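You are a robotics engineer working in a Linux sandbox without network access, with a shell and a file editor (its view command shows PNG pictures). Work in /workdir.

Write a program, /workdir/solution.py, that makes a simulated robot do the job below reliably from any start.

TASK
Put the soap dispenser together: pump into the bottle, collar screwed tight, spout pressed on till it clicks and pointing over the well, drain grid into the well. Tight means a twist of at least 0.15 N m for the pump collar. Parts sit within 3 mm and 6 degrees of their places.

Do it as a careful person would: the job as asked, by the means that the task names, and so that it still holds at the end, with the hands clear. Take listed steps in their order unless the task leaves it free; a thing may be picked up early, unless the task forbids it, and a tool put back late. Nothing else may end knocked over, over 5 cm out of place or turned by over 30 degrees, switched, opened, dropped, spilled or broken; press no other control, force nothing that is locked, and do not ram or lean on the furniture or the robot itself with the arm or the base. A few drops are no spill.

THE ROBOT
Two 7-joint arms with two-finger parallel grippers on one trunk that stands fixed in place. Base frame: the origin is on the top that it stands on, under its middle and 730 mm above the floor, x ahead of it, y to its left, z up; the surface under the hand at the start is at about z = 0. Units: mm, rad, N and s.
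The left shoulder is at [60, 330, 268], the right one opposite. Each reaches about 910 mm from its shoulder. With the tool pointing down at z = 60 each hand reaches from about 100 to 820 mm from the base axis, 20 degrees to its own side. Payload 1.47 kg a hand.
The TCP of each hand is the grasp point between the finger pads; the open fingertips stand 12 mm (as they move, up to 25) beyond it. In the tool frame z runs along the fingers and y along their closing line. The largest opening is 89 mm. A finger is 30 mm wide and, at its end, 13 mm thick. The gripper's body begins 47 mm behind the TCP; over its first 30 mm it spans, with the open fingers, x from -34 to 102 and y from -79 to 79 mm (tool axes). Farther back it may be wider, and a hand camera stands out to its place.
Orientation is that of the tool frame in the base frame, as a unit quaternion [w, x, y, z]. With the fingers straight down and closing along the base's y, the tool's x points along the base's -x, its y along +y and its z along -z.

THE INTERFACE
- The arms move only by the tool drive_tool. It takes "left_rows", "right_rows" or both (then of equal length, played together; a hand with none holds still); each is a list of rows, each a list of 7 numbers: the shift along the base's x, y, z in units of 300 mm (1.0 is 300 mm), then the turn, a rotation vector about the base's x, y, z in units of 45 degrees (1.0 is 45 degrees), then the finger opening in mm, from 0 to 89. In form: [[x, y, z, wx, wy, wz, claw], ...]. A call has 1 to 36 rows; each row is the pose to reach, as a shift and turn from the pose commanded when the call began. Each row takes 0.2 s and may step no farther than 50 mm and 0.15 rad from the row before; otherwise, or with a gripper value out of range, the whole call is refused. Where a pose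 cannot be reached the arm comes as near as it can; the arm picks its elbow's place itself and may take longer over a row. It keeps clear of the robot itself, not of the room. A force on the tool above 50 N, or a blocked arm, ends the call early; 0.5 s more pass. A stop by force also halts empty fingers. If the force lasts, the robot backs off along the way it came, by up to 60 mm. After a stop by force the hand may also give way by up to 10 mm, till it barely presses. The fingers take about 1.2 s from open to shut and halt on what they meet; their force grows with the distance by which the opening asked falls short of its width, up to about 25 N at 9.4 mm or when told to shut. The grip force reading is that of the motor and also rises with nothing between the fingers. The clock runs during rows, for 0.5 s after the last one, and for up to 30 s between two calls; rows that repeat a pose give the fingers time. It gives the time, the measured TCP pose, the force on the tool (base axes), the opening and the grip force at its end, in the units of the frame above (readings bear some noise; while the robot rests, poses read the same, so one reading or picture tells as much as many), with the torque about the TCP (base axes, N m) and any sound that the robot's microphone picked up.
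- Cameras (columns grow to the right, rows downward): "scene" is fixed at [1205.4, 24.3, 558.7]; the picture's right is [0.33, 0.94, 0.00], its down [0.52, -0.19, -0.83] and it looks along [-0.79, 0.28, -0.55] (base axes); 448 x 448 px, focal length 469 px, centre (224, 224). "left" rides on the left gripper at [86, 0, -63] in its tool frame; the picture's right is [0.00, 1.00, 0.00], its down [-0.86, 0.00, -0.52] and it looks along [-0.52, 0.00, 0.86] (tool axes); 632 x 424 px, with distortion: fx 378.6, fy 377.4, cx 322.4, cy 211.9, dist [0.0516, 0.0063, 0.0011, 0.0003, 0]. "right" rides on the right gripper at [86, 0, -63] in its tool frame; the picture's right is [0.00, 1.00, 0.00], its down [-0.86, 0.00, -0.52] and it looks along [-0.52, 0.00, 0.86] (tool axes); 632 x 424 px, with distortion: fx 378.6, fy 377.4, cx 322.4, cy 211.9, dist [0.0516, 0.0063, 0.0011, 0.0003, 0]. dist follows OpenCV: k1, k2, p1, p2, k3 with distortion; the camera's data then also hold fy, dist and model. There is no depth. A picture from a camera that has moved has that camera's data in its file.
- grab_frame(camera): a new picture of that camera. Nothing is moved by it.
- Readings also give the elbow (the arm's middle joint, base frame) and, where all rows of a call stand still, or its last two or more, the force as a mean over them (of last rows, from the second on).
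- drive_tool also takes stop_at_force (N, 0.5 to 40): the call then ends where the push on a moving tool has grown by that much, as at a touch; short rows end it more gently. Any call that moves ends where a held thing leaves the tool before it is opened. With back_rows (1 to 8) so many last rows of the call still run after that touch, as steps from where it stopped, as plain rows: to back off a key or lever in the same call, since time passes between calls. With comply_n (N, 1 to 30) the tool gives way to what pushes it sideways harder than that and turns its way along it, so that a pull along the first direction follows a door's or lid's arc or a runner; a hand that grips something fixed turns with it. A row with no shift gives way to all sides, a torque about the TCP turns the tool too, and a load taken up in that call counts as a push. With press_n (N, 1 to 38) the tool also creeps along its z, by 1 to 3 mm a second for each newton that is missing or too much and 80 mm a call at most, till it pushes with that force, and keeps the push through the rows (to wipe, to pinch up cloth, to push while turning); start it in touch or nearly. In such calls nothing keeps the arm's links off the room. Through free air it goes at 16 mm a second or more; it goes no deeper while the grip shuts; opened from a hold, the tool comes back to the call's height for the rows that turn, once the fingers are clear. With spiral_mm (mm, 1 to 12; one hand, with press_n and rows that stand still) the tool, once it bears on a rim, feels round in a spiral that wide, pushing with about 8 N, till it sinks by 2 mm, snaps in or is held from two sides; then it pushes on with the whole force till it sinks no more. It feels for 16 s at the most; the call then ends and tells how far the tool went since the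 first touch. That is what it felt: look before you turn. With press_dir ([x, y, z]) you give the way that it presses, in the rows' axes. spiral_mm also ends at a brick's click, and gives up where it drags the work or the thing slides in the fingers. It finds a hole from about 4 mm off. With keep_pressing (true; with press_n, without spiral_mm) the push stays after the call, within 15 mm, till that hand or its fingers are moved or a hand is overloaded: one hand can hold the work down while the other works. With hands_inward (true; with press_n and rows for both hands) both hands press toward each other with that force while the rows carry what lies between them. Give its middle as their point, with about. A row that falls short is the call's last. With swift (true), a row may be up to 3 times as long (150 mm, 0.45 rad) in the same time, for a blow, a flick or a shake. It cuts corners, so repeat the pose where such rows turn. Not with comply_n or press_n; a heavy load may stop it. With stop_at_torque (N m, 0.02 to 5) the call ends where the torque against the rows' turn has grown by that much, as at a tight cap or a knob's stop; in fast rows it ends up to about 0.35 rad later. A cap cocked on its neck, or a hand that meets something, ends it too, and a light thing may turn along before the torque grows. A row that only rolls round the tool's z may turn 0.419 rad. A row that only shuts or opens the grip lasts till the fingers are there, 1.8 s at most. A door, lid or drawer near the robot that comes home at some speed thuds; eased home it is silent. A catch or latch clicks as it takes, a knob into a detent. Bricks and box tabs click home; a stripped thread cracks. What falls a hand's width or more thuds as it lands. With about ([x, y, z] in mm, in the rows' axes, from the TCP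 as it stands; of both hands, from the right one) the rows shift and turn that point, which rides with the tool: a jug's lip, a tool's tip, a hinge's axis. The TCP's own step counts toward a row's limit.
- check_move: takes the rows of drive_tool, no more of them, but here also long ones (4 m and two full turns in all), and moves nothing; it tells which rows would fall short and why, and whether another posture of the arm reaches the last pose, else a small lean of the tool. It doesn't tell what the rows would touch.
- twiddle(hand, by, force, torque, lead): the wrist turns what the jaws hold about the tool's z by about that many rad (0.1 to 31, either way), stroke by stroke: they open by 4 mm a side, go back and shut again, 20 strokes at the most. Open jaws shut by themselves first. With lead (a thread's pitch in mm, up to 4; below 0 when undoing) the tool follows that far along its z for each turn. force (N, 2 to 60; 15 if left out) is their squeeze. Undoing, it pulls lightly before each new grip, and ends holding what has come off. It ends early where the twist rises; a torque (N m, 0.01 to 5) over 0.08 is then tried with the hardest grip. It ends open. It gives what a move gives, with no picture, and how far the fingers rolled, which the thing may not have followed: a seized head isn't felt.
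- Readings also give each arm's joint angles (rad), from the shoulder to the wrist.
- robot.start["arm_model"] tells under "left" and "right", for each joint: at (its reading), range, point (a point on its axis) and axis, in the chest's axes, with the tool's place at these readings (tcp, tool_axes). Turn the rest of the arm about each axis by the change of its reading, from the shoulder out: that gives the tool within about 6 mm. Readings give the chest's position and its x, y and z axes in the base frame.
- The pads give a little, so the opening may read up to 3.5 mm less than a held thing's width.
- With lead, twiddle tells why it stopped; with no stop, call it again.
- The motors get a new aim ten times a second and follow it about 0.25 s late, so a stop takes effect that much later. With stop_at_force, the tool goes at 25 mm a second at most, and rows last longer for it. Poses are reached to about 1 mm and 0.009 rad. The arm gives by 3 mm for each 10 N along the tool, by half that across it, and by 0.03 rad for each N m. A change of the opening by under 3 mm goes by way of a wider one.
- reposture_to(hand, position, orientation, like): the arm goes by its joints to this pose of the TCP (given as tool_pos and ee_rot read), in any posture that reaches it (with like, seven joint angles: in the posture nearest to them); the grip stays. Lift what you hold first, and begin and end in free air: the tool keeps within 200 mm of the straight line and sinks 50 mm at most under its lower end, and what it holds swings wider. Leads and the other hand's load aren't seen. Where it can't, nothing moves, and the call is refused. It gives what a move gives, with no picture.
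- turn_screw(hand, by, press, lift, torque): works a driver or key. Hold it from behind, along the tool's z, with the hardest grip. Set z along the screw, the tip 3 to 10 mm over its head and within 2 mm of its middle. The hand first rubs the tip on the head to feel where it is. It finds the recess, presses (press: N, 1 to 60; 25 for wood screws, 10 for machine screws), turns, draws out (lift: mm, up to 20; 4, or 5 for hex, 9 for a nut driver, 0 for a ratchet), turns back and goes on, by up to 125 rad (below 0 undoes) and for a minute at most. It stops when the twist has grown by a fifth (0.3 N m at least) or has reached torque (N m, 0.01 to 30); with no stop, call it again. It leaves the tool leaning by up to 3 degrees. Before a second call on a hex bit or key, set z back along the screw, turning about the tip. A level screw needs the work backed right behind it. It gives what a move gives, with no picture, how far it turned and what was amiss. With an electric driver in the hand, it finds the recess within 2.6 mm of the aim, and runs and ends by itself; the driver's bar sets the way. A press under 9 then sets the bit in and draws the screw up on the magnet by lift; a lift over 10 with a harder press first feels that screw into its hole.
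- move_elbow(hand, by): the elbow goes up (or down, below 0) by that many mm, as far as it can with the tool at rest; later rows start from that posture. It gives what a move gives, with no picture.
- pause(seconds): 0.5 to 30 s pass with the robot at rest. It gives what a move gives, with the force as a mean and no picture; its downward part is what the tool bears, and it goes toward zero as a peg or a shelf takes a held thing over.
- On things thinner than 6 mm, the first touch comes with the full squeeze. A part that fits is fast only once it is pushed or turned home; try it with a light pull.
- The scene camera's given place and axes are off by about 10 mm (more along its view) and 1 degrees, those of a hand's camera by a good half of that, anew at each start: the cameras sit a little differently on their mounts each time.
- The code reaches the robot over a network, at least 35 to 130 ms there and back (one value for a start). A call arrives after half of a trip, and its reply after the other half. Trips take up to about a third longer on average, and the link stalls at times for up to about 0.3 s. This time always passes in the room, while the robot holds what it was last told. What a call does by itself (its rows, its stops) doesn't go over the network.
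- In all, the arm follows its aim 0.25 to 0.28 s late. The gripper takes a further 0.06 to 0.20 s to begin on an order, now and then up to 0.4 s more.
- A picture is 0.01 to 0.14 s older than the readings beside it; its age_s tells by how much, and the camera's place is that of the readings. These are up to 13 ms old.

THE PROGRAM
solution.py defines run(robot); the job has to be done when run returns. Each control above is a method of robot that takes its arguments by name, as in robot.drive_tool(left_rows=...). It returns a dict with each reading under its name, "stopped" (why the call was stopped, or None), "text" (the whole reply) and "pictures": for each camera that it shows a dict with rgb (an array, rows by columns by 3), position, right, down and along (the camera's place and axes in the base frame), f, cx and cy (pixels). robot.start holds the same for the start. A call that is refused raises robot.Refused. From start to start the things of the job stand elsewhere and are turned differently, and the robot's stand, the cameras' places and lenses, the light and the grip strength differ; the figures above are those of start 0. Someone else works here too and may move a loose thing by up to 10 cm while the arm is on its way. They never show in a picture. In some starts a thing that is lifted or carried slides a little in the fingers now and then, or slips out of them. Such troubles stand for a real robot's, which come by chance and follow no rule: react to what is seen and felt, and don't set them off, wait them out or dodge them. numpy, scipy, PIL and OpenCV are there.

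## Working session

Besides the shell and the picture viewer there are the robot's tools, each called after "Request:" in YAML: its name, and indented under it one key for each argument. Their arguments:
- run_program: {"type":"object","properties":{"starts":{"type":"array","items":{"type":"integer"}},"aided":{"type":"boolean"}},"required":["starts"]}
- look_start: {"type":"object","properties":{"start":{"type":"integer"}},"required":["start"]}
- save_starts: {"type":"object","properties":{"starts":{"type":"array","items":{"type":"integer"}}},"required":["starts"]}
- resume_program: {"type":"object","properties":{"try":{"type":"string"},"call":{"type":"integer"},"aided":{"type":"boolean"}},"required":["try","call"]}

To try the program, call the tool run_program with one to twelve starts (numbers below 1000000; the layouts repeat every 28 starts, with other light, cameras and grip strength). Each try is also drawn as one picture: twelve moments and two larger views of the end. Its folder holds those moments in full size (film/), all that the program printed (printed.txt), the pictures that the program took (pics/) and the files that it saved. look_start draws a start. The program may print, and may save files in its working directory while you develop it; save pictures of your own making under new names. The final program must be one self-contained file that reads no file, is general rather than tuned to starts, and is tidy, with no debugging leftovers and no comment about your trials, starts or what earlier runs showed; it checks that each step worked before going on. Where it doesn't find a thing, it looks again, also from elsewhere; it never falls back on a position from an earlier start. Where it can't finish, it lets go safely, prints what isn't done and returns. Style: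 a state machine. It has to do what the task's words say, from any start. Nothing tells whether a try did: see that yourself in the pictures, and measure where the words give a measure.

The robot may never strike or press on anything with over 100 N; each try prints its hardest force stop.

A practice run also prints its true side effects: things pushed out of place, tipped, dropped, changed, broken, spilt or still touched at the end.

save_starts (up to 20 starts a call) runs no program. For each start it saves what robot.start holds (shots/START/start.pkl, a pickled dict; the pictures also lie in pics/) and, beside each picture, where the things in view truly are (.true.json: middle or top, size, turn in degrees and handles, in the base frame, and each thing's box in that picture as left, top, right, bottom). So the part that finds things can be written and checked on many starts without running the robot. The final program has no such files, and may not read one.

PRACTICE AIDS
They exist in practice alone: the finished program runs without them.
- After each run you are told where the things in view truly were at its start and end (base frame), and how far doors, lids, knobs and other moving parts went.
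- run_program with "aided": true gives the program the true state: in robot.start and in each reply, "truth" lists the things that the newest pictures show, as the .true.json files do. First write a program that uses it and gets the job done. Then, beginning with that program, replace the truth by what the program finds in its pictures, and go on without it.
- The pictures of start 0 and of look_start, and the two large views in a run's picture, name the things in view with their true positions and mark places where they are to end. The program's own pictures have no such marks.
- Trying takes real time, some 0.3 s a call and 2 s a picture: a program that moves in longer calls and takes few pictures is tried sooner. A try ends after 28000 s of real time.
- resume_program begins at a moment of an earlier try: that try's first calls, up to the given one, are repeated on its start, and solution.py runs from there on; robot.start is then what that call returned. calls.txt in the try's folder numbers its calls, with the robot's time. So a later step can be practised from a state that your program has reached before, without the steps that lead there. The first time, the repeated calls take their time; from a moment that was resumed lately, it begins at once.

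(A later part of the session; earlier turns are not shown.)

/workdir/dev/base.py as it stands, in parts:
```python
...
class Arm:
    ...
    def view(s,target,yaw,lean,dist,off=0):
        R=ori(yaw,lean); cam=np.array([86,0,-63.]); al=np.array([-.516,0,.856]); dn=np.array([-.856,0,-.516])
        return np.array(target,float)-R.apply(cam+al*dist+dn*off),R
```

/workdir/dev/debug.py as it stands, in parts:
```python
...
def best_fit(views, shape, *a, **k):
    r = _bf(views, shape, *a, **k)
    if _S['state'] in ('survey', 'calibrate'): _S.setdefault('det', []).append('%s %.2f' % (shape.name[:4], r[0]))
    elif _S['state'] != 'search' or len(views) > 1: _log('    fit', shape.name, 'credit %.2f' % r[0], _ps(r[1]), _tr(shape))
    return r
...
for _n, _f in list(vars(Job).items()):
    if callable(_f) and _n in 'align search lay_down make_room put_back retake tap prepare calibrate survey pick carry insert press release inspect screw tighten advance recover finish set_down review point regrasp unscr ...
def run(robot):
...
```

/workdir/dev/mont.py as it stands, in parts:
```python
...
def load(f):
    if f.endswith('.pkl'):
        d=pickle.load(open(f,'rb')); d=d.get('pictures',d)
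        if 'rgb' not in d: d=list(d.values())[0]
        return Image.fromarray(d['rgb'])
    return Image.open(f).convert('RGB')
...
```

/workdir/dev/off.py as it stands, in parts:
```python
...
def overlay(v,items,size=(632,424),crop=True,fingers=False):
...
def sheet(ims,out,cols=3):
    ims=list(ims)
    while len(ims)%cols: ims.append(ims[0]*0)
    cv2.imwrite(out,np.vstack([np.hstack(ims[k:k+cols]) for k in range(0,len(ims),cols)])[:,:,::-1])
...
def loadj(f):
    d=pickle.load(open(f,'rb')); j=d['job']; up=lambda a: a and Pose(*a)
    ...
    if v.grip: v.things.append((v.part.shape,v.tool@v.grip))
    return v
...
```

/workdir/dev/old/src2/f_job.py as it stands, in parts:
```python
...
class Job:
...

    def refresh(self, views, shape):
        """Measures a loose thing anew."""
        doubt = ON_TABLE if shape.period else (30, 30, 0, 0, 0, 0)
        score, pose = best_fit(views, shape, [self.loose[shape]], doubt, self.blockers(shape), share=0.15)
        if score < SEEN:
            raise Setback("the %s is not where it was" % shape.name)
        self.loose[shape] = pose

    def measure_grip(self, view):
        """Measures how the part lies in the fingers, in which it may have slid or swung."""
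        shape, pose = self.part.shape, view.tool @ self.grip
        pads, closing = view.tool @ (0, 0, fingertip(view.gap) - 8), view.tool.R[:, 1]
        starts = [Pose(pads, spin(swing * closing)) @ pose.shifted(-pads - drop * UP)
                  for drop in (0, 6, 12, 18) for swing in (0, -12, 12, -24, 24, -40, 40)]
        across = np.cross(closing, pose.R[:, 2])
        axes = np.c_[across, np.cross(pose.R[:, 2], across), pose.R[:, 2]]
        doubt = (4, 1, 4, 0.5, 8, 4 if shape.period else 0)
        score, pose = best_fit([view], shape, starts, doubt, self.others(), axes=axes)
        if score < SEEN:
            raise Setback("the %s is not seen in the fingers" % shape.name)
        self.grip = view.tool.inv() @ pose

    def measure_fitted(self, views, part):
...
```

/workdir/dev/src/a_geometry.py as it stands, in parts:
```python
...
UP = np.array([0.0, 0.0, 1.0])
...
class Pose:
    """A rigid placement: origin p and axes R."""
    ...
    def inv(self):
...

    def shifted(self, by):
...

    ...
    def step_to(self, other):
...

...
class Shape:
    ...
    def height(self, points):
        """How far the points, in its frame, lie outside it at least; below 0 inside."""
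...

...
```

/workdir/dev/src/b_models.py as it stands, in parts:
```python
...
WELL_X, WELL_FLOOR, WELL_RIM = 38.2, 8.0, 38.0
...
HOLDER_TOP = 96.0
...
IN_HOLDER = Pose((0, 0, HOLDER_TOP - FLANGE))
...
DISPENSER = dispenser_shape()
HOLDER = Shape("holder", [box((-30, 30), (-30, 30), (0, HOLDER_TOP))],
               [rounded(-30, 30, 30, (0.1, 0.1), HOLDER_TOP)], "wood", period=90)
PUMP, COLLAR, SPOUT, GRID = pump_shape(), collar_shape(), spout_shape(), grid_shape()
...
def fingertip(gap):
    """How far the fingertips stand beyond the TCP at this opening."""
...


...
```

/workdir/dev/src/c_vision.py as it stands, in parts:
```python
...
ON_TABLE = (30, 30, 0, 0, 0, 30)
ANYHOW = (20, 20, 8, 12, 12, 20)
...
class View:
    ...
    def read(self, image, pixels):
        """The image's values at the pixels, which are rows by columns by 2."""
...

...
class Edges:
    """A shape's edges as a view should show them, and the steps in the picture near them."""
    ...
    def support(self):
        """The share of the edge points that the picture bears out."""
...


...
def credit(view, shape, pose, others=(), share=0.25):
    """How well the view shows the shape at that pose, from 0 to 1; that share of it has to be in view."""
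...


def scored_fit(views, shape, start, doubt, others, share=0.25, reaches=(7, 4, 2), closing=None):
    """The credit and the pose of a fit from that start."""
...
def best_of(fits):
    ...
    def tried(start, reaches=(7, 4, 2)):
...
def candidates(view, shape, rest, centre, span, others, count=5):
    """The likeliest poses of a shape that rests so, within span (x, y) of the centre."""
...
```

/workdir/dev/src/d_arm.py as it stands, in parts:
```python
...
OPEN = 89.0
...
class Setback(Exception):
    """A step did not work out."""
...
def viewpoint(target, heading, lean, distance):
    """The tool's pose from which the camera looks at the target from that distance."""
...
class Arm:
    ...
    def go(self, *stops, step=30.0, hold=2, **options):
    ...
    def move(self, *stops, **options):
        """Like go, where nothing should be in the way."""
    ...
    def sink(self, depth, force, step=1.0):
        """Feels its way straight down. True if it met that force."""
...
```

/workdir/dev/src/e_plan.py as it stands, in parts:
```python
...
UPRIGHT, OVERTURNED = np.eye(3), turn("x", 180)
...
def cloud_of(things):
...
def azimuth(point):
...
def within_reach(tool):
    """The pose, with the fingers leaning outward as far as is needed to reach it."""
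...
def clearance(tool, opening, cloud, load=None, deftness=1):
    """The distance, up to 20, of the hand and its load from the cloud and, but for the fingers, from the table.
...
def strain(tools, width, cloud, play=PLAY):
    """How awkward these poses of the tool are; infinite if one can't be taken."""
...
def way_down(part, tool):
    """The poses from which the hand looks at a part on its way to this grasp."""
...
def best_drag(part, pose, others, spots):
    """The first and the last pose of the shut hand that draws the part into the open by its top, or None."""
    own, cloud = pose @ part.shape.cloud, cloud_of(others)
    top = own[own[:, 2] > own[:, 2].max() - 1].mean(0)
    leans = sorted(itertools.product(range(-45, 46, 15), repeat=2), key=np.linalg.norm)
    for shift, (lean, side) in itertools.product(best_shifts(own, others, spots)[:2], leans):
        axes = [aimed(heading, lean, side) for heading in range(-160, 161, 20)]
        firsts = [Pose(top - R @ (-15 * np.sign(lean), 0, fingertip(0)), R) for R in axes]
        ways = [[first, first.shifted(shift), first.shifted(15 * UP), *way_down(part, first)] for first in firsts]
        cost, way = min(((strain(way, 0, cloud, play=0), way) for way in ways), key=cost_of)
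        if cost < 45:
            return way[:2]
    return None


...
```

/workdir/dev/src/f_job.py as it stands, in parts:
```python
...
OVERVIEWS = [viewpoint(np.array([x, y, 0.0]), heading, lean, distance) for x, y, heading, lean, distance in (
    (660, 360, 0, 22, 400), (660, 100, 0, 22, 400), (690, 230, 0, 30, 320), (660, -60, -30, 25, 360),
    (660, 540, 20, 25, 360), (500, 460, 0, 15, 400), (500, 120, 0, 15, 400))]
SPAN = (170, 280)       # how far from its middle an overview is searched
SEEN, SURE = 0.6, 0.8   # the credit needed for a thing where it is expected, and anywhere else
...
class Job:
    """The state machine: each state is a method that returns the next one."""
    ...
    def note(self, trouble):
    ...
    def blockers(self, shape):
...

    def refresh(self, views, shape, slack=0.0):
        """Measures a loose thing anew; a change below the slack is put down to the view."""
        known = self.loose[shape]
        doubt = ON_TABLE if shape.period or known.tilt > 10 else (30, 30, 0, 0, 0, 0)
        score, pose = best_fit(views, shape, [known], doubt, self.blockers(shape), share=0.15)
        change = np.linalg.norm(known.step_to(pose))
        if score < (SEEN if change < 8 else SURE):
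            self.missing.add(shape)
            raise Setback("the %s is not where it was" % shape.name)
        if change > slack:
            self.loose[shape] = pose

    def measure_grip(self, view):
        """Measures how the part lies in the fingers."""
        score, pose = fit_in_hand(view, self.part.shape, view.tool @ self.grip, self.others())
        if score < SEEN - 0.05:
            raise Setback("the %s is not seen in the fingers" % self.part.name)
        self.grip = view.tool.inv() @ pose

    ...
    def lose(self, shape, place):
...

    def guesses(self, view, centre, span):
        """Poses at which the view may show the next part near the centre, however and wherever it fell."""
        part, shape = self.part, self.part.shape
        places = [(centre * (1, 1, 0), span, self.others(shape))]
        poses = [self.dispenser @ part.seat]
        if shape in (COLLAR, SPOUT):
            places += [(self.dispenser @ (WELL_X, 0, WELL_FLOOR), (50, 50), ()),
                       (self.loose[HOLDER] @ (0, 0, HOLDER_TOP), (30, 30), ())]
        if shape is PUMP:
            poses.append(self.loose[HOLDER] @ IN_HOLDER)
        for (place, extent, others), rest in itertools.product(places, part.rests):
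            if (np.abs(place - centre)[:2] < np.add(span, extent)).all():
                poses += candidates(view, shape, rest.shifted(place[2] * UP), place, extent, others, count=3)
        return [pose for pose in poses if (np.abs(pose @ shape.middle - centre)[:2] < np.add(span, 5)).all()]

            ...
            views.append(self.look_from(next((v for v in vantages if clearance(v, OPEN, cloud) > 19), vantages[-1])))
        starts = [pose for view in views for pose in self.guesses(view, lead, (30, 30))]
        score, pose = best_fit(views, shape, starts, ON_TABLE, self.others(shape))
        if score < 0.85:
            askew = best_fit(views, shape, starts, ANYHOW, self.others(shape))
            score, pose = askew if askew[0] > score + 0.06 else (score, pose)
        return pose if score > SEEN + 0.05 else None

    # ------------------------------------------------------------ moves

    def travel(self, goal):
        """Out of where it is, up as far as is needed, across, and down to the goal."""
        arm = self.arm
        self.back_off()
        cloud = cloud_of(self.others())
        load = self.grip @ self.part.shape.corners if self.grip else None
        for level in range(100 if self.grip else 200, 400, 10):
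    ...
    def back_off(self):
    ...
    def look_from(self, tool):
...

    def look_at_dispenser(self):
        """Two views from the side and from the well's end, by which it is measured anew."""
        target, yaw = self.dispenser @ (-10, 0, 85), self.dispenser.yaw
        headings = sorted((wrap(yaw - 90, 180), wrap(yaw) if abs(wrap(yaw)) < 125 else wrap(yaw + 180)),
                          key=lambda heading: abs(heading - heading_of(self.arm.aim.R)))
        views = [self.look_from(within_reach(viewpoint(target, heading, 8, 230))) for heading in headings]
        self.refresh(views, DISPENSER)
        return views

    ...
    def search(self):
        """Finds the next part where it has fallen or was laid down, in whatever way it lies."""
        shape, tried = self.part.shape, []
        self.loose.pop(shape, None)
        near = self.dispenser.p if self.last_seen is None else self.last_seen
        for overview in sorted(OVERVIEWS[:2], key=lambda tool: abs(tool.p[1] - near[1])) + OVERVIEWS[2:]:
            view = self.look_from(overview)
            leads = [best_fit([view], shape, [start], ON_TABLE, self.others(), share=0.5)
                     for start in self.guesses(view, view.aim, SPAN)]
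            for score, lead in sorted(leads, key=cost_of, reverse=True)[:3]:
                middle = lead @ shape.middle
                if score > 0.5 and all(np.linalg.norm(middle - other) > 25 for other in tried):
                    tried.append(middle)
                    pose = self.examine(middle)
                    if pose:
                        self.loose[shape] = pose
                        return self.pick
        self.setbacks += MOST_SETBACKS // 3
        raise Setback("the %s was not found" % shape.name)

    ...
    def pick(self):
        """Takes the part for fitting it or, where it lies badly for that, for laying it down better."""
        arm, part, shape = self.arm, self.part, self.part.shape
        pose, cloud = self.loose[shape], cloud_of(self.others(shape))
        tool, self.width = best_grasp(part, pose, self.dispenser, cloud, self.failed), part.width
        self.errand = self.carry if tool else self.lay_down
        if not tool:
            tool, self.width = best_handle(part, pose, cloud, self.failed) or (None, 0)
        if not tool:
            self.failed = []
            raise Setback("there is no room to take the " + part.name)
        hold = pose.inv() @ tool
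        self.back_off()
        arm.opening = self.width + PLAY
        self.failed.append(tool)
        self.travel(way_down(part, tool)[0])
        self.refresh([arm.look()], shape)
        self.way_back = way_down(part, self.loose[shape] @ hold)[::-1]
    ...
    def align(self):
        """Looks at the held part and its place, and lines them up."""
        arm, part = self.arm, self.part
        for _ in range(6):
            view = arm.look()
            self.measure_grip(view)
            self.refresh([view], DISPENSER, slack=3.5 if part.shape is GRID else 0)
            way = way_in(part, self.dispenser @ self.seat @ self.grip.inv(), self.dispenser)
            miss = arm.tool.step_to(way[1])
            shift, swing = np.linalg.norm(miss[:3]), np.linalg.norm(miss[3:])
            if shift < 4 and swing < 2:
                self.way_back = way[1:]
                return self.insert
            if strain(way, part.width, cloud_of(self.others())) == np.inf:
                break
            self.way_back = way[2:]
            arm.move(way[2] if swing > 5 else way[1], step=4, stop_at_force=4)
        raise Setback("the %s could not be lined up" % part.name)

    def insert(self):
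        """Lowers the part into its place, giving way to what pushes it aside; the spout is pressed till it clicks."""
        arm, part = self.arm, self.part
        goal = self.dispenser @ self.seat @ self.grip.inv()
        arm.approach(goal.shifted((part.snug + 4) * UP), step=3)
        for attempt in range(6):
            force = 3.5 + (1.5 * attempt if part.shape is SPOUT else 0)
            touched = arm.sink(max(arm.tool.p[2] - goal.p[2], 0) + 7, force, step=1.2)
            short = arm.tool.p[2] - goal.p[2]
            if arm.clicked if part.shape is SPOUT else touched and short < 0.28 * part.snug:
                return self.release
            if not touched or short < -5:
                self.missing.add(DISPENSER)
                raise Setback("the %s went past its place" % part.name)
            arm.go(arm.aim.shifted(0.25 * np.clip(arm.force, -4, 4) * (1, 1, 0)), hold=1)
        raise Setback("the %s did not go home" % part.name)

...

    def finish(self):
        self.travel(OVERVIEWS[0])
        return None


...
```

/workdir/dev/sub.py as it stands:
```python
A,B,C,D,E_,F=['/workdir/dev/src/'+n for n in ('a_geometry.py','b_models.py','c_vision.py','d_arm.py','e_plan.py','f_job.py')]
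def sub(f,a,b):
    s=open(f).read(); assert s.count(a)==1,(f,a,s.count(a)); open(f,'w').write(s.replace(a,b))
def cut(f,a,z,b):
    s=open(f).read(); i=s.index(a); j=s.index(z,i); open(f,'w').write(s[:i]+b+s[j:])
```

```bash
cd /workdir; cat > /tmp/ch3.py <<'EOF'
exec(open('/workdir/dev/sub.py').read())
sub(E_,'''    top = own[own[:, 2] > own[:, 2].max() - 1].mean(0)
    leans''','''    if own[:, 2].min() > WELL_FLOOR + 5:
        return None
    top = own[own[:, 2] > own[:, 2].max() - 1].mean(0)
    leans''')
sub(E_,'''        firsts = [Pose(top - R @ (-15 * np.sign(lean), 0, fingertip(0)), R) for R in axes]
        ways = [[first, first.shifted(shift), first.shifted(15 * UP), *way_down(part, first)] for first in firsts]
        cost, way = min(((strain(way, 0, cloud, play=0), way) for way in ways), key=cost_of)
        if cost < 45:
            return way[:2]
''','''        firsts = [Pose(top - R @ (-15 * np.sign(lean), 0, fingertip(0)), R) for R in axes]
        ways = [(first, first.shifted(shift)) for first in firsts]
        cost, way = min(((strain([*way, *way_down(part, way[0]), *way_down(part, way[1])], 0, cloud, play=0), way)
                         for way in ways), key=cost_of)
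        if cost < 45:
            return way
''')
cut(F,'    def refresh(self','    def measure_grip','''    def refresh(self, views, shape):
        """Measures a loose thing anew."""
        known = self.loose[shape]
        doubt = ON_TABLE if shape.period or known.tilt > 10 else (30, 30, 0, 0, 0, 0)
        score, pose = best_fit(views, shape, [known], doubt, self.blockers(shape), share=0.15)
        if score < (SEEN if np.linalg.norm(known.step_to(pose)) < 8 else SURE):
            self.miss(shape)
        self.loose[shape] = pose

    def miss(self, shape):
        self.missing.add(shape)
        raise Setback("the %s is not where it was" % shape.name)

    def watch_dispenser(self, view):
        """Measures the dispenser if enough of it shows past the held part, else only checks that it is there."""
        edges = Edges(view, DISPENSER, self.dispenser, self.blockers(DISPENSER), 3)
        if len(edges.points) > 175:
            self.refresh([view], DISPENSER)
        elif len(edges.points) > 40 and edges.support() < 0.25:
            self.miss(DISPENSER)

''')
sub(F,'''self.refresh([view], DISPENSER, slack=3.5 if part.shape is GRID else 0)''','''self.watch_dispenser(view)''')
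cut(F,'    def guesses(self','    # ------------------------------------------------------------ moves','''    def guesses(self, view, centre, span, rests):
        """Poses at which the view may show the next part near the centre, wherever it fell, resting in these ways."""
        part, shape = self.part, self.part.shape
        places = [(centre * (1, 1, 0), span, self.others(shape)), (self.dispenser @ (WELL_X, 0, WELL_FLOOR), (50, 50), ())]
        poses = [self.dispenser @ part.seat]
        if shape in (COLLAR, SPOUT):
            places.append((self.loose[HOLDER] @ (0, 0, HOLDER_TOP), (30, 30), ()))
        else:
            places.append((self.dispenser @ (WELL_X, 0, WELL_RIM), (50, 50), ()))
        if shape is PUMP:
            poses.append(self.loose[HOLDER] @ IN_HOLDER)
        for (place, extent, others), rest in itertools.product(places, rests):
            if (np.abs(place - centre)[:2] < np.add(span, extent)).all():
                poses += candidates(view, shape, rest.shifted(place[2] * UP), place, extent, others, count=3)
        if shape is COLLAR:
            poses += [pose @ Pose(2 * shape.middle, OVERTURNED) for pose in poses if abs(pose.tilt - 90) < 45]
        return [pose for pose in poses if (np.abs(pose @ shape.middle - centre)[:2] < np.add(span, 5)).all()]

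    def leads(self, view):
        """The places in an overview that look most like the next part."""
        shape = self.part.shape
        fits = [scored_fit([view], shape, start, ON_TABLE, self.others(), share=0.5)
                for start in self.guesses(view, view.aim, SPAN, self.part.rests)]
        return [pose @ shape.middle for score, pose in sorted(fits, key=cost_of, reverse=True)[:6] if score > 0.5]

    def identify(self, views, lead):
        """The credit and the pose of the next part near that point, lying flat or else leaning on something."""
        shape, others = self.part.shape, self.others()

        def best(rests, doubt):
            starts = [pose for view in views for pose in self.guesses(view, lead, (45, 45), rests)]
            starts.sort(key=lambda start: -sum(credit(view, shape, start, others) for view in views))
            return best_fit(views, shape, starts[:25], doubt, others)

        flat = best(self.part.rests, ON_TABLE)
        if flat[0] > 0.85:
            return flat
        askew = best(self.part.rests + self.part.leanings, ANYHOW)
        return askew if askew[0] > flat[0] + 0.08 else flat

''')
sub(F,'''    def look_at_dispenser(self):''','''    def look_round(self, point):
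        """Two close views of the point from different sides."""
        cloud, views = cloud_of(self.others()), []
        for heading in azimuth(point) + np.array([-50, 50]):
            vantages = [within_reach(viewpoint(point, heading, 0, distance)) for distance in range(180, 400, 20)]
            views.append(self.look_from(next((v for v in vantages if clearance(v, OPEN, cloud) > 19), vantages[-1])))
        return views

    def look_at_dispenser(self):''')
cut(F,'''        shape, tried = self.part.shape, []''','''        self.setbacks += MOST''','''        shape, tried, score, pose = self.part.shape, [], 0.0, None
        self.loose.pop(shape, None)
        well = self.dispenser @ (WELL_X, 0, 15)
        near = well if self.last_seen is None else np.r_[self.last_seen[:2], 15]
        overviews = sorted(OVERVIEWS[:2], key=lambda tool: abs(tool.p[1] - near[1])) + OVERVIEWS[2:]
        for number, overview in enumerate(overviews):
            for lead in self.leads(self.look_from(overview)) + [near, well] * (number == 1):
                if score < SURE and all(np.linalg.norm((lead - other)[:2]) > 30 for other in tried):
                    tried.append(lead)
                    score, pose = best_of([(score, pose), self.identify(self.look_round(lead), lead)])
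            if score > (SEEN + 0.05 if number else SURE):
                self.loose[shape] = pose
                return self.pick
''')
sub(F,'''        if not tool:
            self.failed = []
            raise Setback("there is no room to take the " + part.name)
''','''        if not tool:
            self.failed = []
            return self.drag
''')
sub(F,'''            if not touched or short < -5:
                self.missing.add(DISPENSER)
                raise Setback("the %s went past its place" % part.name)
            arm.go(arm.aim.shifted(0.25 * np.clip(arm.force, -4, 4) * (1, 1, 0)), hold=1)
''','''            if not touched or short < -5:
                break
            arm.go(arm.aim.shifted(0.25 * np.clip(arm.force, -4, 4) * (1, 1, 0)), hold=1)
        self.missing.add(DISPENSER)
''')
sub(F,'''    def finish(self):''','''    def drag(self):
        """Draws a part that the fingers can't get round into the open, with the shut fingertips on its top."""
        arm, part = self.arm, self.part
        way = best_drag(part, self.loose[part.shape], self.others(part.shape), self.spots)
        if not way:
            raise Setback("there is no room to take the " + part.name)
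        first, last = way
        self.back_off()
        arm.opening = 0
        self.travel(way_down(part, first)[0])
        self.way_back = way_down(part, first)[::-1]
        self.lose(part.shape, last @ (0, 0, fingertip(0)))
        arm.move(self.way_back[0], first.shifted(6 * UP), step=4, stop_at_force=4)
        if arm.sink(14, force=2.5):
            arm.go(arm.aim.shifted(last.p - first.p), step=4, press_n=4, press_dir=(-UP).tolist())
        arm.aim = arm.tool
        self.way_back = way_down(part, arm.aim)[::-1]
        self.note("the %s was drawn aside to be taken" % part.name)
        return self.recover

    def finish(self):''')
EOF
python /tmp/ch3.py; sed -i "s/'align search lay_down/'drag align search lay_down/" dev/debug.py
cat > dev/t24.py <<'EOF'
exec(open('dev/off.py').read())
# identify() on the close views of earlier searches
def job_for(v):
    j=Job.__new__(Job); j.todo=[v.part]; j.loose=dict(v.loose); j.fitted=dict(v.fitted); j.grip=None; j.loose.pop(v.part.shape,None); return j
for run in sys.argv[1].split(','):
    fs=sorted(glob.glob('runs/%s/v*_search.pkl'%run),key=lambda f:int(f.split('/v')[1].split('_')[0]))[:int(sys.argv[2])]; vs=[loadj(f) for f in fs]; k=0
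    while k<len(vs):
        v=vs[k]; j=job_for(v); t=v.T.get(NM[v.part.shape]); tr=t and (t['centre'],t['yaw'],t['tilt'])
        if any(np.linalg.norm(v.tool.p-o.p)<12 for o in OVERVIEWS):
            t0=time.time(); print(v.name,'leads',[l.round() for l in j.leads(v)],'true',tr,'%.0fs'%(time.time()-t0)); k+=1; continue
        if k+1>=len(vs): break
        w=vs[k+1]; k+=2
        A=sum(np.eye(3)-np.outer(u.eye.R[:,2],u.eye.R[:,2]) for u in (v,w)); lead=np.linalg.solve(A,sum((np.eye(3)-np.outer(u.eye.R[:,2],u.eye.R[:,2]))@u.eye.p for u in (v,w)))
        t0=time.time(); s,p=j.identify([v,w],lead)
        print('  ',v.name,'lead',lead.round(),'-> %.2f'%s,p and ((p@v.part.shape.middle).round(),round(p.yaw),round(p.tilt)),'true',tr,'%.0fs'%(time.time()-t0),flush=True)
EOF
(timeout 560 python dev/t24.py 021_start6 27 > /tmp/a.txt 2>&1 &  timeout 560 python dev/t24.py 022_start16,021_start11,021_start8 14 > /tmp/b.txt 2>&1; wait); cat /tmp/a.txt /tmp/b.txt
```

```text
runs/021_start6/v37_spout_search.pkl leads [array([656., 302.,  20.]), array([592., 373.,  20.]), array([672., 320.,  17.]), array([672., 320.,  17.]), array([565.,  47.,  12.]), array([656., 302.,  20.])] true ([597.0, 361.0, 39.0], 168.0, 90) 4s
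   runs/021_start6/v38_spout_search.pkl lead [655. 300.   9.] -> 0.54 (array([672., 273.,  17.]), -85, 90) true ([597.0, 361.0, 39.0], 168.0, 90) 31s
   runs/021_start6/v40_spout_search.pkl lead [566.  43.   6.] -> 0.55 (array([556.,  50.,   8.]), 84, 90) true ([597.0, 361.0, 39.0], 168.0, 90) 21s
runs/021_start6/v42_spout_search.pkl leads [array([589., 362.,  17.]), array([673., 272.,  20.]), array([502., 349.,  12.]), array([677., 327.,  20.]), array([792., 321.,   9.]), array([817., 516.,   9.])] true ([597.0, 361.0, 39.0], 168.0, 90) 5s
   runs/021_start6/v43_spout_search.pkl lead [588. 359.   9.] -> 0.41 (array([589., 347.,  20.]), -154, 0) true ([597.0, 361.0, 39.0], 168.0, 90) 35s
   runs/021_start6/v45_spout_search.pkl lead [676. 324.  11.] -> 0.48 (array([676., 321.,  20.]), 80, 180) true ([597.0, 361.0, 39.0], 168.0, 90) 39s
   runs/021_start6/v47_spout_search.pkl lead [673. 269.  10.] -> 0.50 (array([673., 274.,  18.]), -86, 90) true ([597.0, 361.0, 39.0], 168.0, 90) 33s
runs/021_start6/v49_spout_search.pkl leads [array([743., 292.,   9.]), array([675., 328.,  20.]), array([668., 342.,  17.]), array([746., 293.,   9.]), array([745., 287.,  12.]), array([674., 291.,  20.])] true ([597.0, 361.0, 39.0], 168.0, 90) 6s
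   runs/021_start6/v50_spout_search.pkl lead [742. 288.   2.] -> 0.58 (array([770., 327.,   8.]), -83, 90) true ([597.0, 361.0, 39.0], 168.0, 90) 22s
runs/021_start6/v52_spout_search.pkl leads [array([ 567., -145.,   12.]), array([678., 117., 108.]), array([ 565., -145.,   12.]), array([681., 118., 108.]), array([565.,  47.,  12.]), array([568.,  14.,  12.])] true ([597.0, 361.0, 39.0], 168.0, 90) 4s
   runs/021_start6/v53_spout_search.pkl lead [674. 115. 100.] -> 0.67 (array([686.,  82.,  22.]), -64, 100) true ([597.0, 361.0, 39.0], 168.0, 90) 32s
runs/021_start6/v55_spout_search.pkl leads [array([670., 350.,  17.]), array([671., 355.,  17.]), array([789., 356.,   9.]), array([677., 356.,  20.]), array([676., 348.,  20.]), array([670., 362.,  20.])] true ([597.0, 361.0, 39.0], 168.0, 90) 4s
   runs/021_start6/v56_spout_search.pkl lead [801. 354.   3.] -> 0.55 (array([782., 325.,  24.]), 79, 154) true ([597.0, 361.0, 39.0], 168.0, 90) 21s
runs/021_start6/v58_spout_search.pkl leads [array([506., 345.,  12.]), array([514., 327.,  12.]), array([519., 290.,  12.]), array([429., 387.,   9.]), array([581., 335.,  20.]), array([506., 333.,   9.])] true ([597.0, 361.0, 39.0], 168.0, 90) 4s
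   runs/021_start6/v59_spout_search.pkl lead [582. 332.  13.] -> 0.57 (array([595., 360.,  37.]), 176, 92) true ([597.0, 361.0, 39.0], 168.0, 90) 33s
   runs/021_start6/v61_spout_search.pkl lead [506. 343.   4.] -> 0.42 (array([507., 332.,   9.]), 104, 90) true ([597.0, 361.0, 39.0], 168.0, 90) 20s
runs/021_start6/v63_spout_search.pkl leads [array([ 562., -125.,   12.]), array([558., 111.,   9.]), array([587., 373.,  20.]), array([631.,  80., 105.]), array([632.,  80., 105.]), array([563., 111.,  12.])] true ([597.0, 361.0, 39.0], 168.0, 90) 5s
runs/022_start16/v25_collar_search.pkl leads [array([583.,  82.,   8.]), array([581.,  82.,  18.]), array([582.,  82.,  18.]), array([586.,  82.,   8.])] true ([583.0, 82.0, 9.0], -52.0, 180) 2s
   runs/022_start16/v26_collar_search.pkl lead [583.  82.  -3.] -> 0.93 (array([582.,  82.,   8.]), 3, 180) true ([583.0, 82.0, 9.0], -52.0, 180) 2s
runs/022_start16/v32_collar_search.pkl leads [array([637., -79.,  18.]), array([636., -80.,  18.]), array([635., -84.,   8.]), array([635., -85.,   8.])] true ([637.0, -79.0, 18.0], 130.0, 90) 2s
   runs/022_start16/v33_collar_search.pkl lead [639. -82.   7.] -> 0.82 (array([636., -79.,  18.]), -141, 90) true ([637.0, -79.0, 18.0], 130.0, 90) 8s
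runs/022_start16/v39_collar_search.pkl leads [array([737., 323.,   8.]), array([737., 323.,   8.]), array([648., 341.,  26.]), array([647., 334.,  26.]), array([648., 334.,  26.]), array([648., 339.,  26.])] true ([737.0, 323.0, 9.0], -121.0, 180) 1s
   runs/022_start16/v40_collar_search.pkl lead [737. 323.  -2.] -> 0.86 (array([737., 323.,   8.]), 3, 180) true ([737.0, 323.0, 9.0], -121.0, 180) 2s
runs/022_start16/v46_collar_search.pkl leads [array([605., 595.,  18.]), array([606., 595.,  18.]), array([604., 600.,   8.]), array([603., 602.,   8.]), array([602., 584.,  18.]), array([646., 323.,  26.])] true ([605.0, 595.0, 18.0], -130.0, 90) 2s
   runs/022_start16/v47_collar_search.pkl lead [605. 596.   8.] -> 0.87 (array([605., 595.,  18.]), 139, 90) true ([605.0, 595.0, 18.0], -130.0, 90) 2s
runs/022_start16/v65_collar_search.pkl leads [array([638., -83.,   8.]), array([639., -81.,   8.]), array([641., -81.,  18.])] true ([639.0, -83.0, 9.0], 85.0, 0) 1s
runs/021_start11/v36_spout_search.pkl leads [array([731., 453.,   9.]), array([638., 376.,  20.]), array([568., 119.,  12.]), array([638., 352.,  20.]), array([568., 129.,  12.]), array([638., 401.,  20.])] true ([692.0, 147.0, 12.0], 142.0, 180) 5s
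   runs/021_start11/v37_spout_search.pkl lead [729. 452.  26.] -> 0.56 (array([734., 457.,  11.]), -107, 90) true ([692.0, 147.0, 12.0], 142.0, 180) 20s
   runs/021_start11/v39_spout_search.pkl lead [567. 122.  30.] -> 0.51 (array([559.,  87.,  10.]), 89, 90) true ([692.0, 147.0, 12.0], 142.0, 180) 21s
   runs/021_start11/v41_spout_search.pkl lead [638. 353.  35.] -> 0.55 (array([638., 383.,  20.]), -89, 180) true ([692.0, 147.0, 12.0], 142.0, 180) 31s
runs/021_start11/v43_spout_search.pkl leads [array([692., 148.,  12.]), array([630., 335.,  17.]), array([692., 148.,  12.]), array([630., 334.,  17.]), array([637., 387.,  17.]), array([563.,  47.,  12.])] true ([692.0, 147.0, 12.0], 142.0, 180) 5s
   runs/021_start11/v44_spout_search.pkl lead [693. 149.  29.] -> 0.80 (array([692., 148.,  12.]), 141, 180) true ([692.0, 147.0, 12.0], 142.0, 180) 36s
runs/021_start11/v48_spout_search.pkl leads [array([730., 452.,   9.]), array([634., 396.,  17.]), array([638., 374.,  20.]), array([629., 333.,  17.]), array([640., 402.,  20.]), array([815., 514.,   9.])] true ([692.0, 147.0, 12.0], 142.0, 180) 5s
   runs/021_start11/v49_spout_search.pkl lead [729. 451.  26.] -> 0.59 (array([740., 474.,   9.]), -106, 90) true ([692.0, 147.0, 12.0], 142.0, 180) 20s
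runs/021_start8/v36_spout_search.pkl leads [array([737., 217.,  12.]), array([737., 217.,  12.]), array([628., 263.,  20.]), array([629., 310.,  20.]), array([ 556., -118.,    9.]), array([628., 297.,  20.])] true ([736.0, 216.0, 12.0], 121.0, 0) 4s
   runs/021_start8/v37_spout_search.pkl lead [736. 215.  -1.] -> 0.84 (array([736., 216.,  12.]), 121, 0) true ([736.0, 216.0, 12.0], 121.0, 0) 22s
```

```bash
cd /workdir; cat > /tmp/v.py <<'EOF'
exec(open('dev/t24.py').read().split('for run in')[0])
vs=[loadj('runs/021_start6/v%d_spout_search.pkl'%n) for n in (59,60,43,44)]
j=job_for(vs[0]); s,p=j.identify(vs[:2],np.array([582,332,13.])); print(s,p.p,p.R)
s,p=best_fit(vs,SPOUT,[p],ANYHOW,j.others()); print(s,p.p,p.R,[credit(v,SPOUT,p,j.others()) for v in vs])
pickle.dump((p.p,p.R),open('/tmp/lean.pkl','wb'))
sheet([overlay(v,[(SPOUT,p,j.others())],size=(500,420)) for v in vs],'dev/a.png',2)
EOF
timeout 300 python /tmp/v.py
```

```text
0.5720343789111388 [612.16 370.91  21.34] [[-0.7  -0.71 -0.09]
 [ 0.04  0.09 -1.  ]
 [ 0.72 -0.7  -0.03]]
0.5528792679220875 [612.43 370.79  21.76] [[-0.61 -0.78 -0.17]
 [ 0.06  0.17 -0.98]
 [ 0.79 -0.61 -0.06]] [np.float64(0.49740932642487046), np.float64(0.51612307123718), np.float64(0.5628140703517588), np.float64(0.6351706036745407)]
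```

View /workdir/dev/a.png

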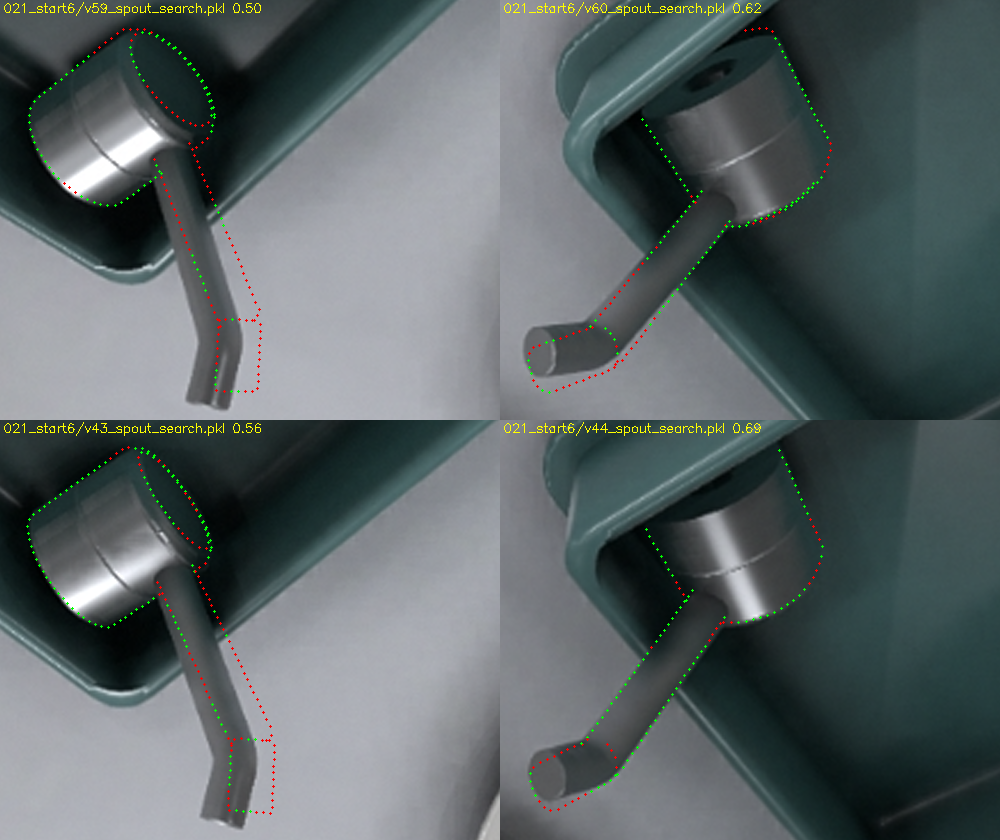

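```bash
cd /workdir; cat > /tmp/v.py <<'EOF'
exec(open('dev/t24.py').read().split('for run in')[0])
vs=[loadj('runs/021_start6/v%d_spout_search.pkl'%n) for n in (59,60,43,44)]
j=job_for(vs[0]); p=Pose(*pickle.load(open('/tmp/lean.pkl','rb'))); o=j.others()
for pair in (vs[:2],vs[2:]):
    for r in ((14,8,4,2),(22,14,8,4,2),(30,22,14,8,4,2)):
        s,q=scored_fit(pair,SPOUT,p,ANYHOW,o,reaches=r); print(r,'%.2f'%s,q.p,p.step_to(q),[round(Edges(v,SPOUT,q,o,3).support(),2) for v in pair])
s,q=scored_fit(vs,SPOUT,p,ANYHOW,o,reaches=(30,22,14,8,4,2))
sheet([overlay(v,[(SPOUT,q,j.others())],size=(400,320)) for v in vs],'dev/a.png',2)
# how near do the candidates come
for v in vs:
    st=j.guesses(v,np.array([590,360,15.]),(45,45),j.part.rests+j.part.leanings); d=sorted((np.linalg.norm(q.step_to(a)[3:])/2+np.linalg.norm(q@SPOUT.middle-a@SPOUT.middle),i) for i,a in enumerate(st))[:3]
    cr=np.array([credit(v,SPOUT,a,o) for a in st])
    print(len(st),[(q.step_to(st[i]).round(),'%.2f rank %d'%(cr[i],(cr>cr[i]).sum())) for _,i in d])
EOF
timeout 300 python /tmp/v.py
```

```text
(14, 8, 4, 2) 0.74 [612.72 370.42  22.02] [ 0.29 -0.36  0.27 -2.45  3.47 -2.05] [np.float64(0.96), np.float64(0.77)]
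(22, 14, 8, 4, 2) 0.74 [612.73 370.41  22.04] [ 0.3  -0.37  0.28 -2.45  3.46 -2.07] [np.float64(0.95), np.float64(0.78)]
(30, 22, 14, 8, 4, 2) 0.74 [612.73 370.38  22.06] [ 0.31 -0.4   0.31 -2.5   3.45 -2.1 ] [np.float64(0.96), np.float64(0.78)]
(14, 8, 4, 2) 0.83 [612.71 370.25  21.71] [ 0.29 -0.53 -0.05 -2.64  3.44 -2.09] [np.float64(0.9), np.float64(0.84)]
(22, 14, 8, 4, 2) 0.48 [616.66 370.59  25.42] [  4.24  -0.19   3.67   9.     1.78 -13.74] [np.float64(0.52), np.float64(0.49)]
(30, 22, 14, 8, 4, 2) 0.51 [616.69 370.59  25.5 ] [  4.26  -0.19   3.74   9.02   1.74 -13.78] [np.float64(0.54), np.float64(0.53)]
199 [(array([  5.,   0.,  -1.,  -5., -14., -13.]), '0.41 rank 4'), (array([-14.,  14.,  10.,  44.,  25.,  14.]), '0.20 rank 134'), (array([  8.,   1.,  -1., -15., -38., -17.]), '0.40 rank 7')]
193 [(array([  3.,  -0.,  -1.,  -2., -15.,   7.]), '0.48 rank 0'), (array([  1.,  -2.,  -1.,  -3., -40.,  16.]), '0.22 rank 123'), (array([  8., -15.,  10.,  53., -10., -60.]), '0.28 rank 61')]
198 [(array([  3.,   0.,  -1.,  -4., -14.,  -8.]), '0.38 rank 10'), (array([-14.,  11.,  10.,  44.,  25.,  14.]), '0.29 rank 50'), (array([-14.,  12.,  10.,  40.,  33.,  33.]), '0.23 rank 98')]
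188 [(array([-17.,  -4.,  -4., -35.,  37.,  -1.]), '0.26 rank 74'), (array([ -0., -12.,  -4., -30.,  41., -15.]), '0.10 rank 181'), (array([-15.,  -5.,  10.,  43.,  27.,  19.]), '0.29 rank 42')]
```

```bash
cd /workdir; cat > /tmp/ch4.py <<'EOF'
exec(open('/workdir/dev/sub.py').read())
cut(F,'''        def best(rests, doubt):''','''    # ------------------------------------------------------------ moves''','''        def best(rests, doubt, reaches):
            starts = [pose for view in views for pose in self.guesses(view, lead, (45, 45), rests)]
            starts.sort(key=lambda start: -sum(credit(view, shape, start, others) for view in views))
            _, pose = best_of(scored_fit(views, shape, start, doubt, others, reaches=reaches) for start in starts[:25])
            return best_fit(views, shape, [pose] if pose else [], doubt, others)

        flat = best(self.part.rests, ON_TABLE, (7, 4, 2))
        if flat[0] > SURE:
            return flat
        askew = best(self.part.rests + self.part.leanings, ANYHOW, (14, 14, 8, 4, 2))
        return askew if askew[0] > flat[0] + 0.08 else flat

''')
EOF
python /tmp/ch4.py; (timeout 560 python dev/t24.py 021_start6 27 > /tmp/a.txt 2>&1 &  timeout 560 python dev/t24.py 022_start16,021_start11,021_start8 14 > /tmp/b.txt 2>&1; wait); grep -hv leads /tmp/a.txt /tmp/b.txt
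```

```text
   runs/021_start6/v38_spout_search.pkl lead [655. 300.   9.] -> 0.55 (array([677., 325.,  20.]), 89, 180) true ([597.0, 361.0, 39.0], 168.0, 90) 32s
   runs/021_start6/v40_spout_search.pkl lead [566.  43.   6.] -> 0.56 (array([557.,  51.,   9.]), 84, 90) true ([597.0, 361.0, 39.0], 168.0, 90) 21s
   runs/021_start6/v43_spout_search.pkl lead [588. 359.   9.] -> 0.61 (array([591., 349.,  16.]), -111, 78) true ([597.0, 361.0, 39.0], 168.0, 90) 32s
   runs/021_start6/v45_spout_search.pkl lead [676. 324.  11.] -> 0.65 (array([671., 334.,  19.]), 86, 110) true ([597.0, 361.0, 39.0], 168.0, 90) 35s
   runs/021_start6/v47_spout_search.pkl lead [673. 269.  10.] -> 0.59 (array([667., 281.,  11.]), -88, 100) true ([597.0, 361.0, 39.0], 168.0, 90) 33s
   runs/021_start6/v50_spout_search.pkl lead [742. 288.   2.] -> 0.58 (array([770., 327.,   8.]), -83, 90) true ([597.0, 361.0, 39.0], 168.0, 90) 22s
   runs/021_start6/v53_spout_search.pkl lead [674. 115. 100.] -> 0.70 (array([681.,  82.,   7.]), -74, 97) true ([597.0, 361.0, 39.0], 168.0, 90) 26s
   runs/021_start6/v56_spout_search.pkl lead [801. 354.   3.] -> 0.55 (array([781., 325.,  23.]), 80, 154) true ([597.0, 361.0, 39.0], 168.0, 90) 18s
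   runs/021_start6/v59_spout_search.pkl lead [582. 332.  13.] -> 0.63 (array([596., 364.,  38.]), 160, 87) true ([597.0, 361.0, 39.0], 168.0, 90) 30s
   runs/021_start6/v61_spout_search.pkl lead [506. 343.   4.] -> 0.41 (array([507., 333.,  10.]), 104, 90) true ([597.0, 361.0, 39.0], 168.0, 90) 18s
   runs/022_start16/v26_collar_search.pkl lead [583.  82.  -3.] -> 0.96 (array([582.,  82.,   8.]), 8, 180) true ([583.0, 82.0, 9.0], -52.0, 180) 2s
   runs/022_start16/v33_collar_search.pkl lead [639. -82.   7.] -> 0.82 (array([636., -79.,  18.]), -141, 90) true ([637.0, -79.0, 18.0], 130.0, 90) 2s
   runs/022_start16/v40_collar_search.pkl lead [737. 323.  -2.] -> 0.86 (array([737., 323.,   8.]), 5, 180) true ([737.0, 323.0, 9.0], -121.0, 180) 2s
   runs/022_start16/v47_collar_search.pkl lead [605. 596.   8.] -> 0.87 (array([605., 595.,  18.]), 139, 90) true ([605.0, 595.0, 18.0], -130.0, 90) 2s
   runs/021_start11/v37_spout_search.pkl lead [729. 452.  26.] -> 0.56 (array([734., 457.,  11.]), -106, 90) true ([692.0, 147.0, 12.0], 142.0, 180) 21s
   runs/021_start11/v39_spout_search.pkl lead [567. 122.  30.] -> 0.52 (array([559.,  87.,  10.]), 89, 90) true ([692.0, 147.0, 12.0], 142.0, 180) 19s
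   runs/021_start11/v41_spout_search.pkl lead [638. 353.  35.] -> 0.67 (array([636., 385.,  27.]), 81, 98) true ([692.0, 147.0, 12.0], 142.0, 180) 32s
   runs/021_start11/v44_spout_search.pkl lead [693. 149.  29.] -> 0.79 (array([692., 148.,  12.]), 141, 180) true ([692.0, 147.0, 12.0], 142.0, 180) 31s
   runs/021_start11/v49_spout_search.pkl lead [729. 451.  26.] -> 0.60 (array([740., 474.,   8.]), -108, 90) true ([692.0, 147.0, 12.0], 142.0, 180) 22s
   runs/021_start8/v37_spout_search.pkl lead [736. 215.  -1.] -> 0.83 (array([736., 216.,  12.]), 121, 0) true ([736.0, 216.0, 12.0], 121.0, 0) 4s
```

```bash
cd /workdir; cat > /tmp/v.py <<'EOF'
exec(open('dev/t24.py').read().split('for run in')[0])
vs=[loadj('runs/021_start6/v%d_spout_search.pkl'%n) for n in (59,60,43,44)]
j=job_for(vs[0]); p=Pose(*pickle.load(open('/tmp/lean.pkl','rb'))); o=j.others()
s,q=scored_fit(vs,SPOUT,p,ANYHOW,o,reaches=(14,8,4,2)); print(s)
def depth(a): 
    c=a@SPOUT.cloud; return min(c[:,2].min(),*(sh.height(w.inv()@c).min() for sh,w in o))
print('true depth',depth(q))
for pair in (vs[:2],vs[2:]):
    st=[a for v in pair for a in j.guesses(v,np.array([590,360,15.]),(45,45),j.part.rests+j.part.leanings)]
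    t=time.time(); dp=np.array([depth(a) for a in st]); print(len(st),(dp>-6).sum(),(dp>-3).sum(),time.time()-t)
    st=[a for a,d in zip(st,dp) if d>-6]
    st.sort(key=lambda a:-sum(credit(v,SPOUT,a,o) for v in pair))
    for a in st[:14]:
        r=[scored_fit(pair,SPOUT,a,ANYHOW,o,reaches=x) for x in ((7,4,2),(14,8,4,2),(14,14,8,4,2))]
        print('  ',q.step_to(a).round(),'d%.0f'%depth(a),['%.2f e%.0f d%.0f'%(s,np.linalg.norm(q.step_to(b)),depth(b)) for s,b in r])
EOF
timeout 400 python /tmp/v.py
```

```text
0.7794804975584397
true depth 1.0531209679242757
392 392 369 0.3199458122253418
   [  3.  -0.  -1.  -2. -15.   7.] d0 ['0.52 e14 d-1', '0.57 e12 d-0', '0.57 e12 d-0']
   [ 19.   8.  -1.  73.  54. -66.] d-3 ['0.40 e110 d-3', '0.44 e118 d-3', '0.39 e123 d-3']
   [-16. -22.  -4. -56. -53. 162.] d-3 ['0.38 e180 d-2', '0.40 e175 d-3', '0.35 e171 d-3']
   [  5.   0.  -1.  -5. -14. -13.] d-0 ['0.48 e22 d-2', '0.60 e11 d-0', '0.62 e10 d-0']
   [ -1. -13. -14. -85. -47.  64.] d-0 ['0.41 e119 d-2', '0.38 e118 d-1', '0.37 e116 d-1']
   [-51. -73. -12. -63. -16. -32.] d0 ['0.35 e115 d-1', '0.37 e117 d-1', '0.33 e118 d-2']
   [ -6.  -8.  -2. 111.  99. -66.] d-2 ['0.43 e161 d-2', '0.30 e158 d-2', '0.39 e160 d-2']
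   [  7.  -4.  12.  23. -72. -39.] d-1 ['0.43 e89 d-1', '0.45 e94 d-2', '0.41 e93 d-2']
   [  -7.    3.   29.  -97. -147.   -3.] d-3 ['0.38 e181 d-3', '0.39 e181 d-2', '0.38 e178 d-3']
   [ -4.  -0.  -2. 127.  86. -70.] d-2 ['0.24 e165 d-2', '0.32 e161 d-3', '0.45 e170 d-3']
   [-48. -39. -10. 127.  86. -70.] d0 ['0.37 e180 d5', '0.36 e181 d4', '0.30 e180 d6']
   [ -37.  -27.   37.   74. -101.   59.] d-2 ['0.38 e153 d-3', '0.44 e159 d1', '0.48 e160 d3']
   [  -1.   -6.    1. -105.  -39.   23.] d-2 ['0.33 e110 d-3', '0.38 e108 d-3', '0.34 e107 d-3']
   [-61. -78. -12. -68.   1. -59.] d-0 ['0.34 e137 d0', '0.32 e137 d-4', '0.31 e137 d-5']
386 386 365 0.33903980255126953
   [  -4.   -8.    1. -106.  -34.   20.] d-2 ['0.38 e113 d-3', '0.33 e107 d-2', '0.32 e112 d-2']
   [ -3.  -5.  -1. 133.  59. -49.] d-2 ['0.31 e151 d-3', '0.31 e150 d-3', '0.37 e157 d-3']
   [-23.   9.  -6. -25. -79.  80.] d-3 ['0.37 e122 d-3', '0.39 e125 d-2', '0.44 e130 d-2']
   [-66. -27.  -9.  51.  70. -39.] d0 ['0.41 e118 d1', '0.37 e117 d1', '0.39 e117 d2']
   [  -5.   -3.   -6. -113.  -95.   90.] d-3 ['0.42 e175 d-3', '0.37 e177 d-2', '0.34 e179 d-3']
   [ -59.  -28.  -16.  -84. -109.  107.] d0 ['0.30 e188 d-1', '0.27 e186 d-1', '0.33 e181 d0']
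   [-6. 13. 10. 90. 14. 33.] d-2 ['0.34 e99 d-2', '0.35 e94 d-3', '0.35 e95 d-3']
   [ -5.  -3.  -2. 127.  86. -70.] d-3 ['0.36 e161 d-2', '0.39 e154 d-2', '0.55 e165 d-3']
   [-18.  -6.  -4. -54.   9.  69.] d-2 ['0.34 e88 d-2', '0.39 e86 d-2', '0.38 e80 d-3']
   [  -1.   14.   -8.   70.  120. -108.] d-2 ['0.34 e180 d-2', '0.31 e178 d-3', '0.26 e177 d-4']
   [ -9.  -7.  -8. -57. -58.  62.] d-2 ['0.31 e105 d-2', '0.30 e103 d-1', '0.27 e103 d-1']
   [-15. -10.   7.  96.  22. 147.] d-3 ['0.35 e181 d-3', '0.37 e181 d-3', '0.37 e178 d-3']
   [  6.  -0.  -1. -13. -38. -12.] d-1 ['0.34 e43 d-3', '0.36 e41 d-3', '0.40 e36 d-3']
   [-15.  -5.  10.  43.  27.  19.] d-3 ['0.27 e60 d-2', '0.29 e59 d-2', '0.35 e58 d-3']
```

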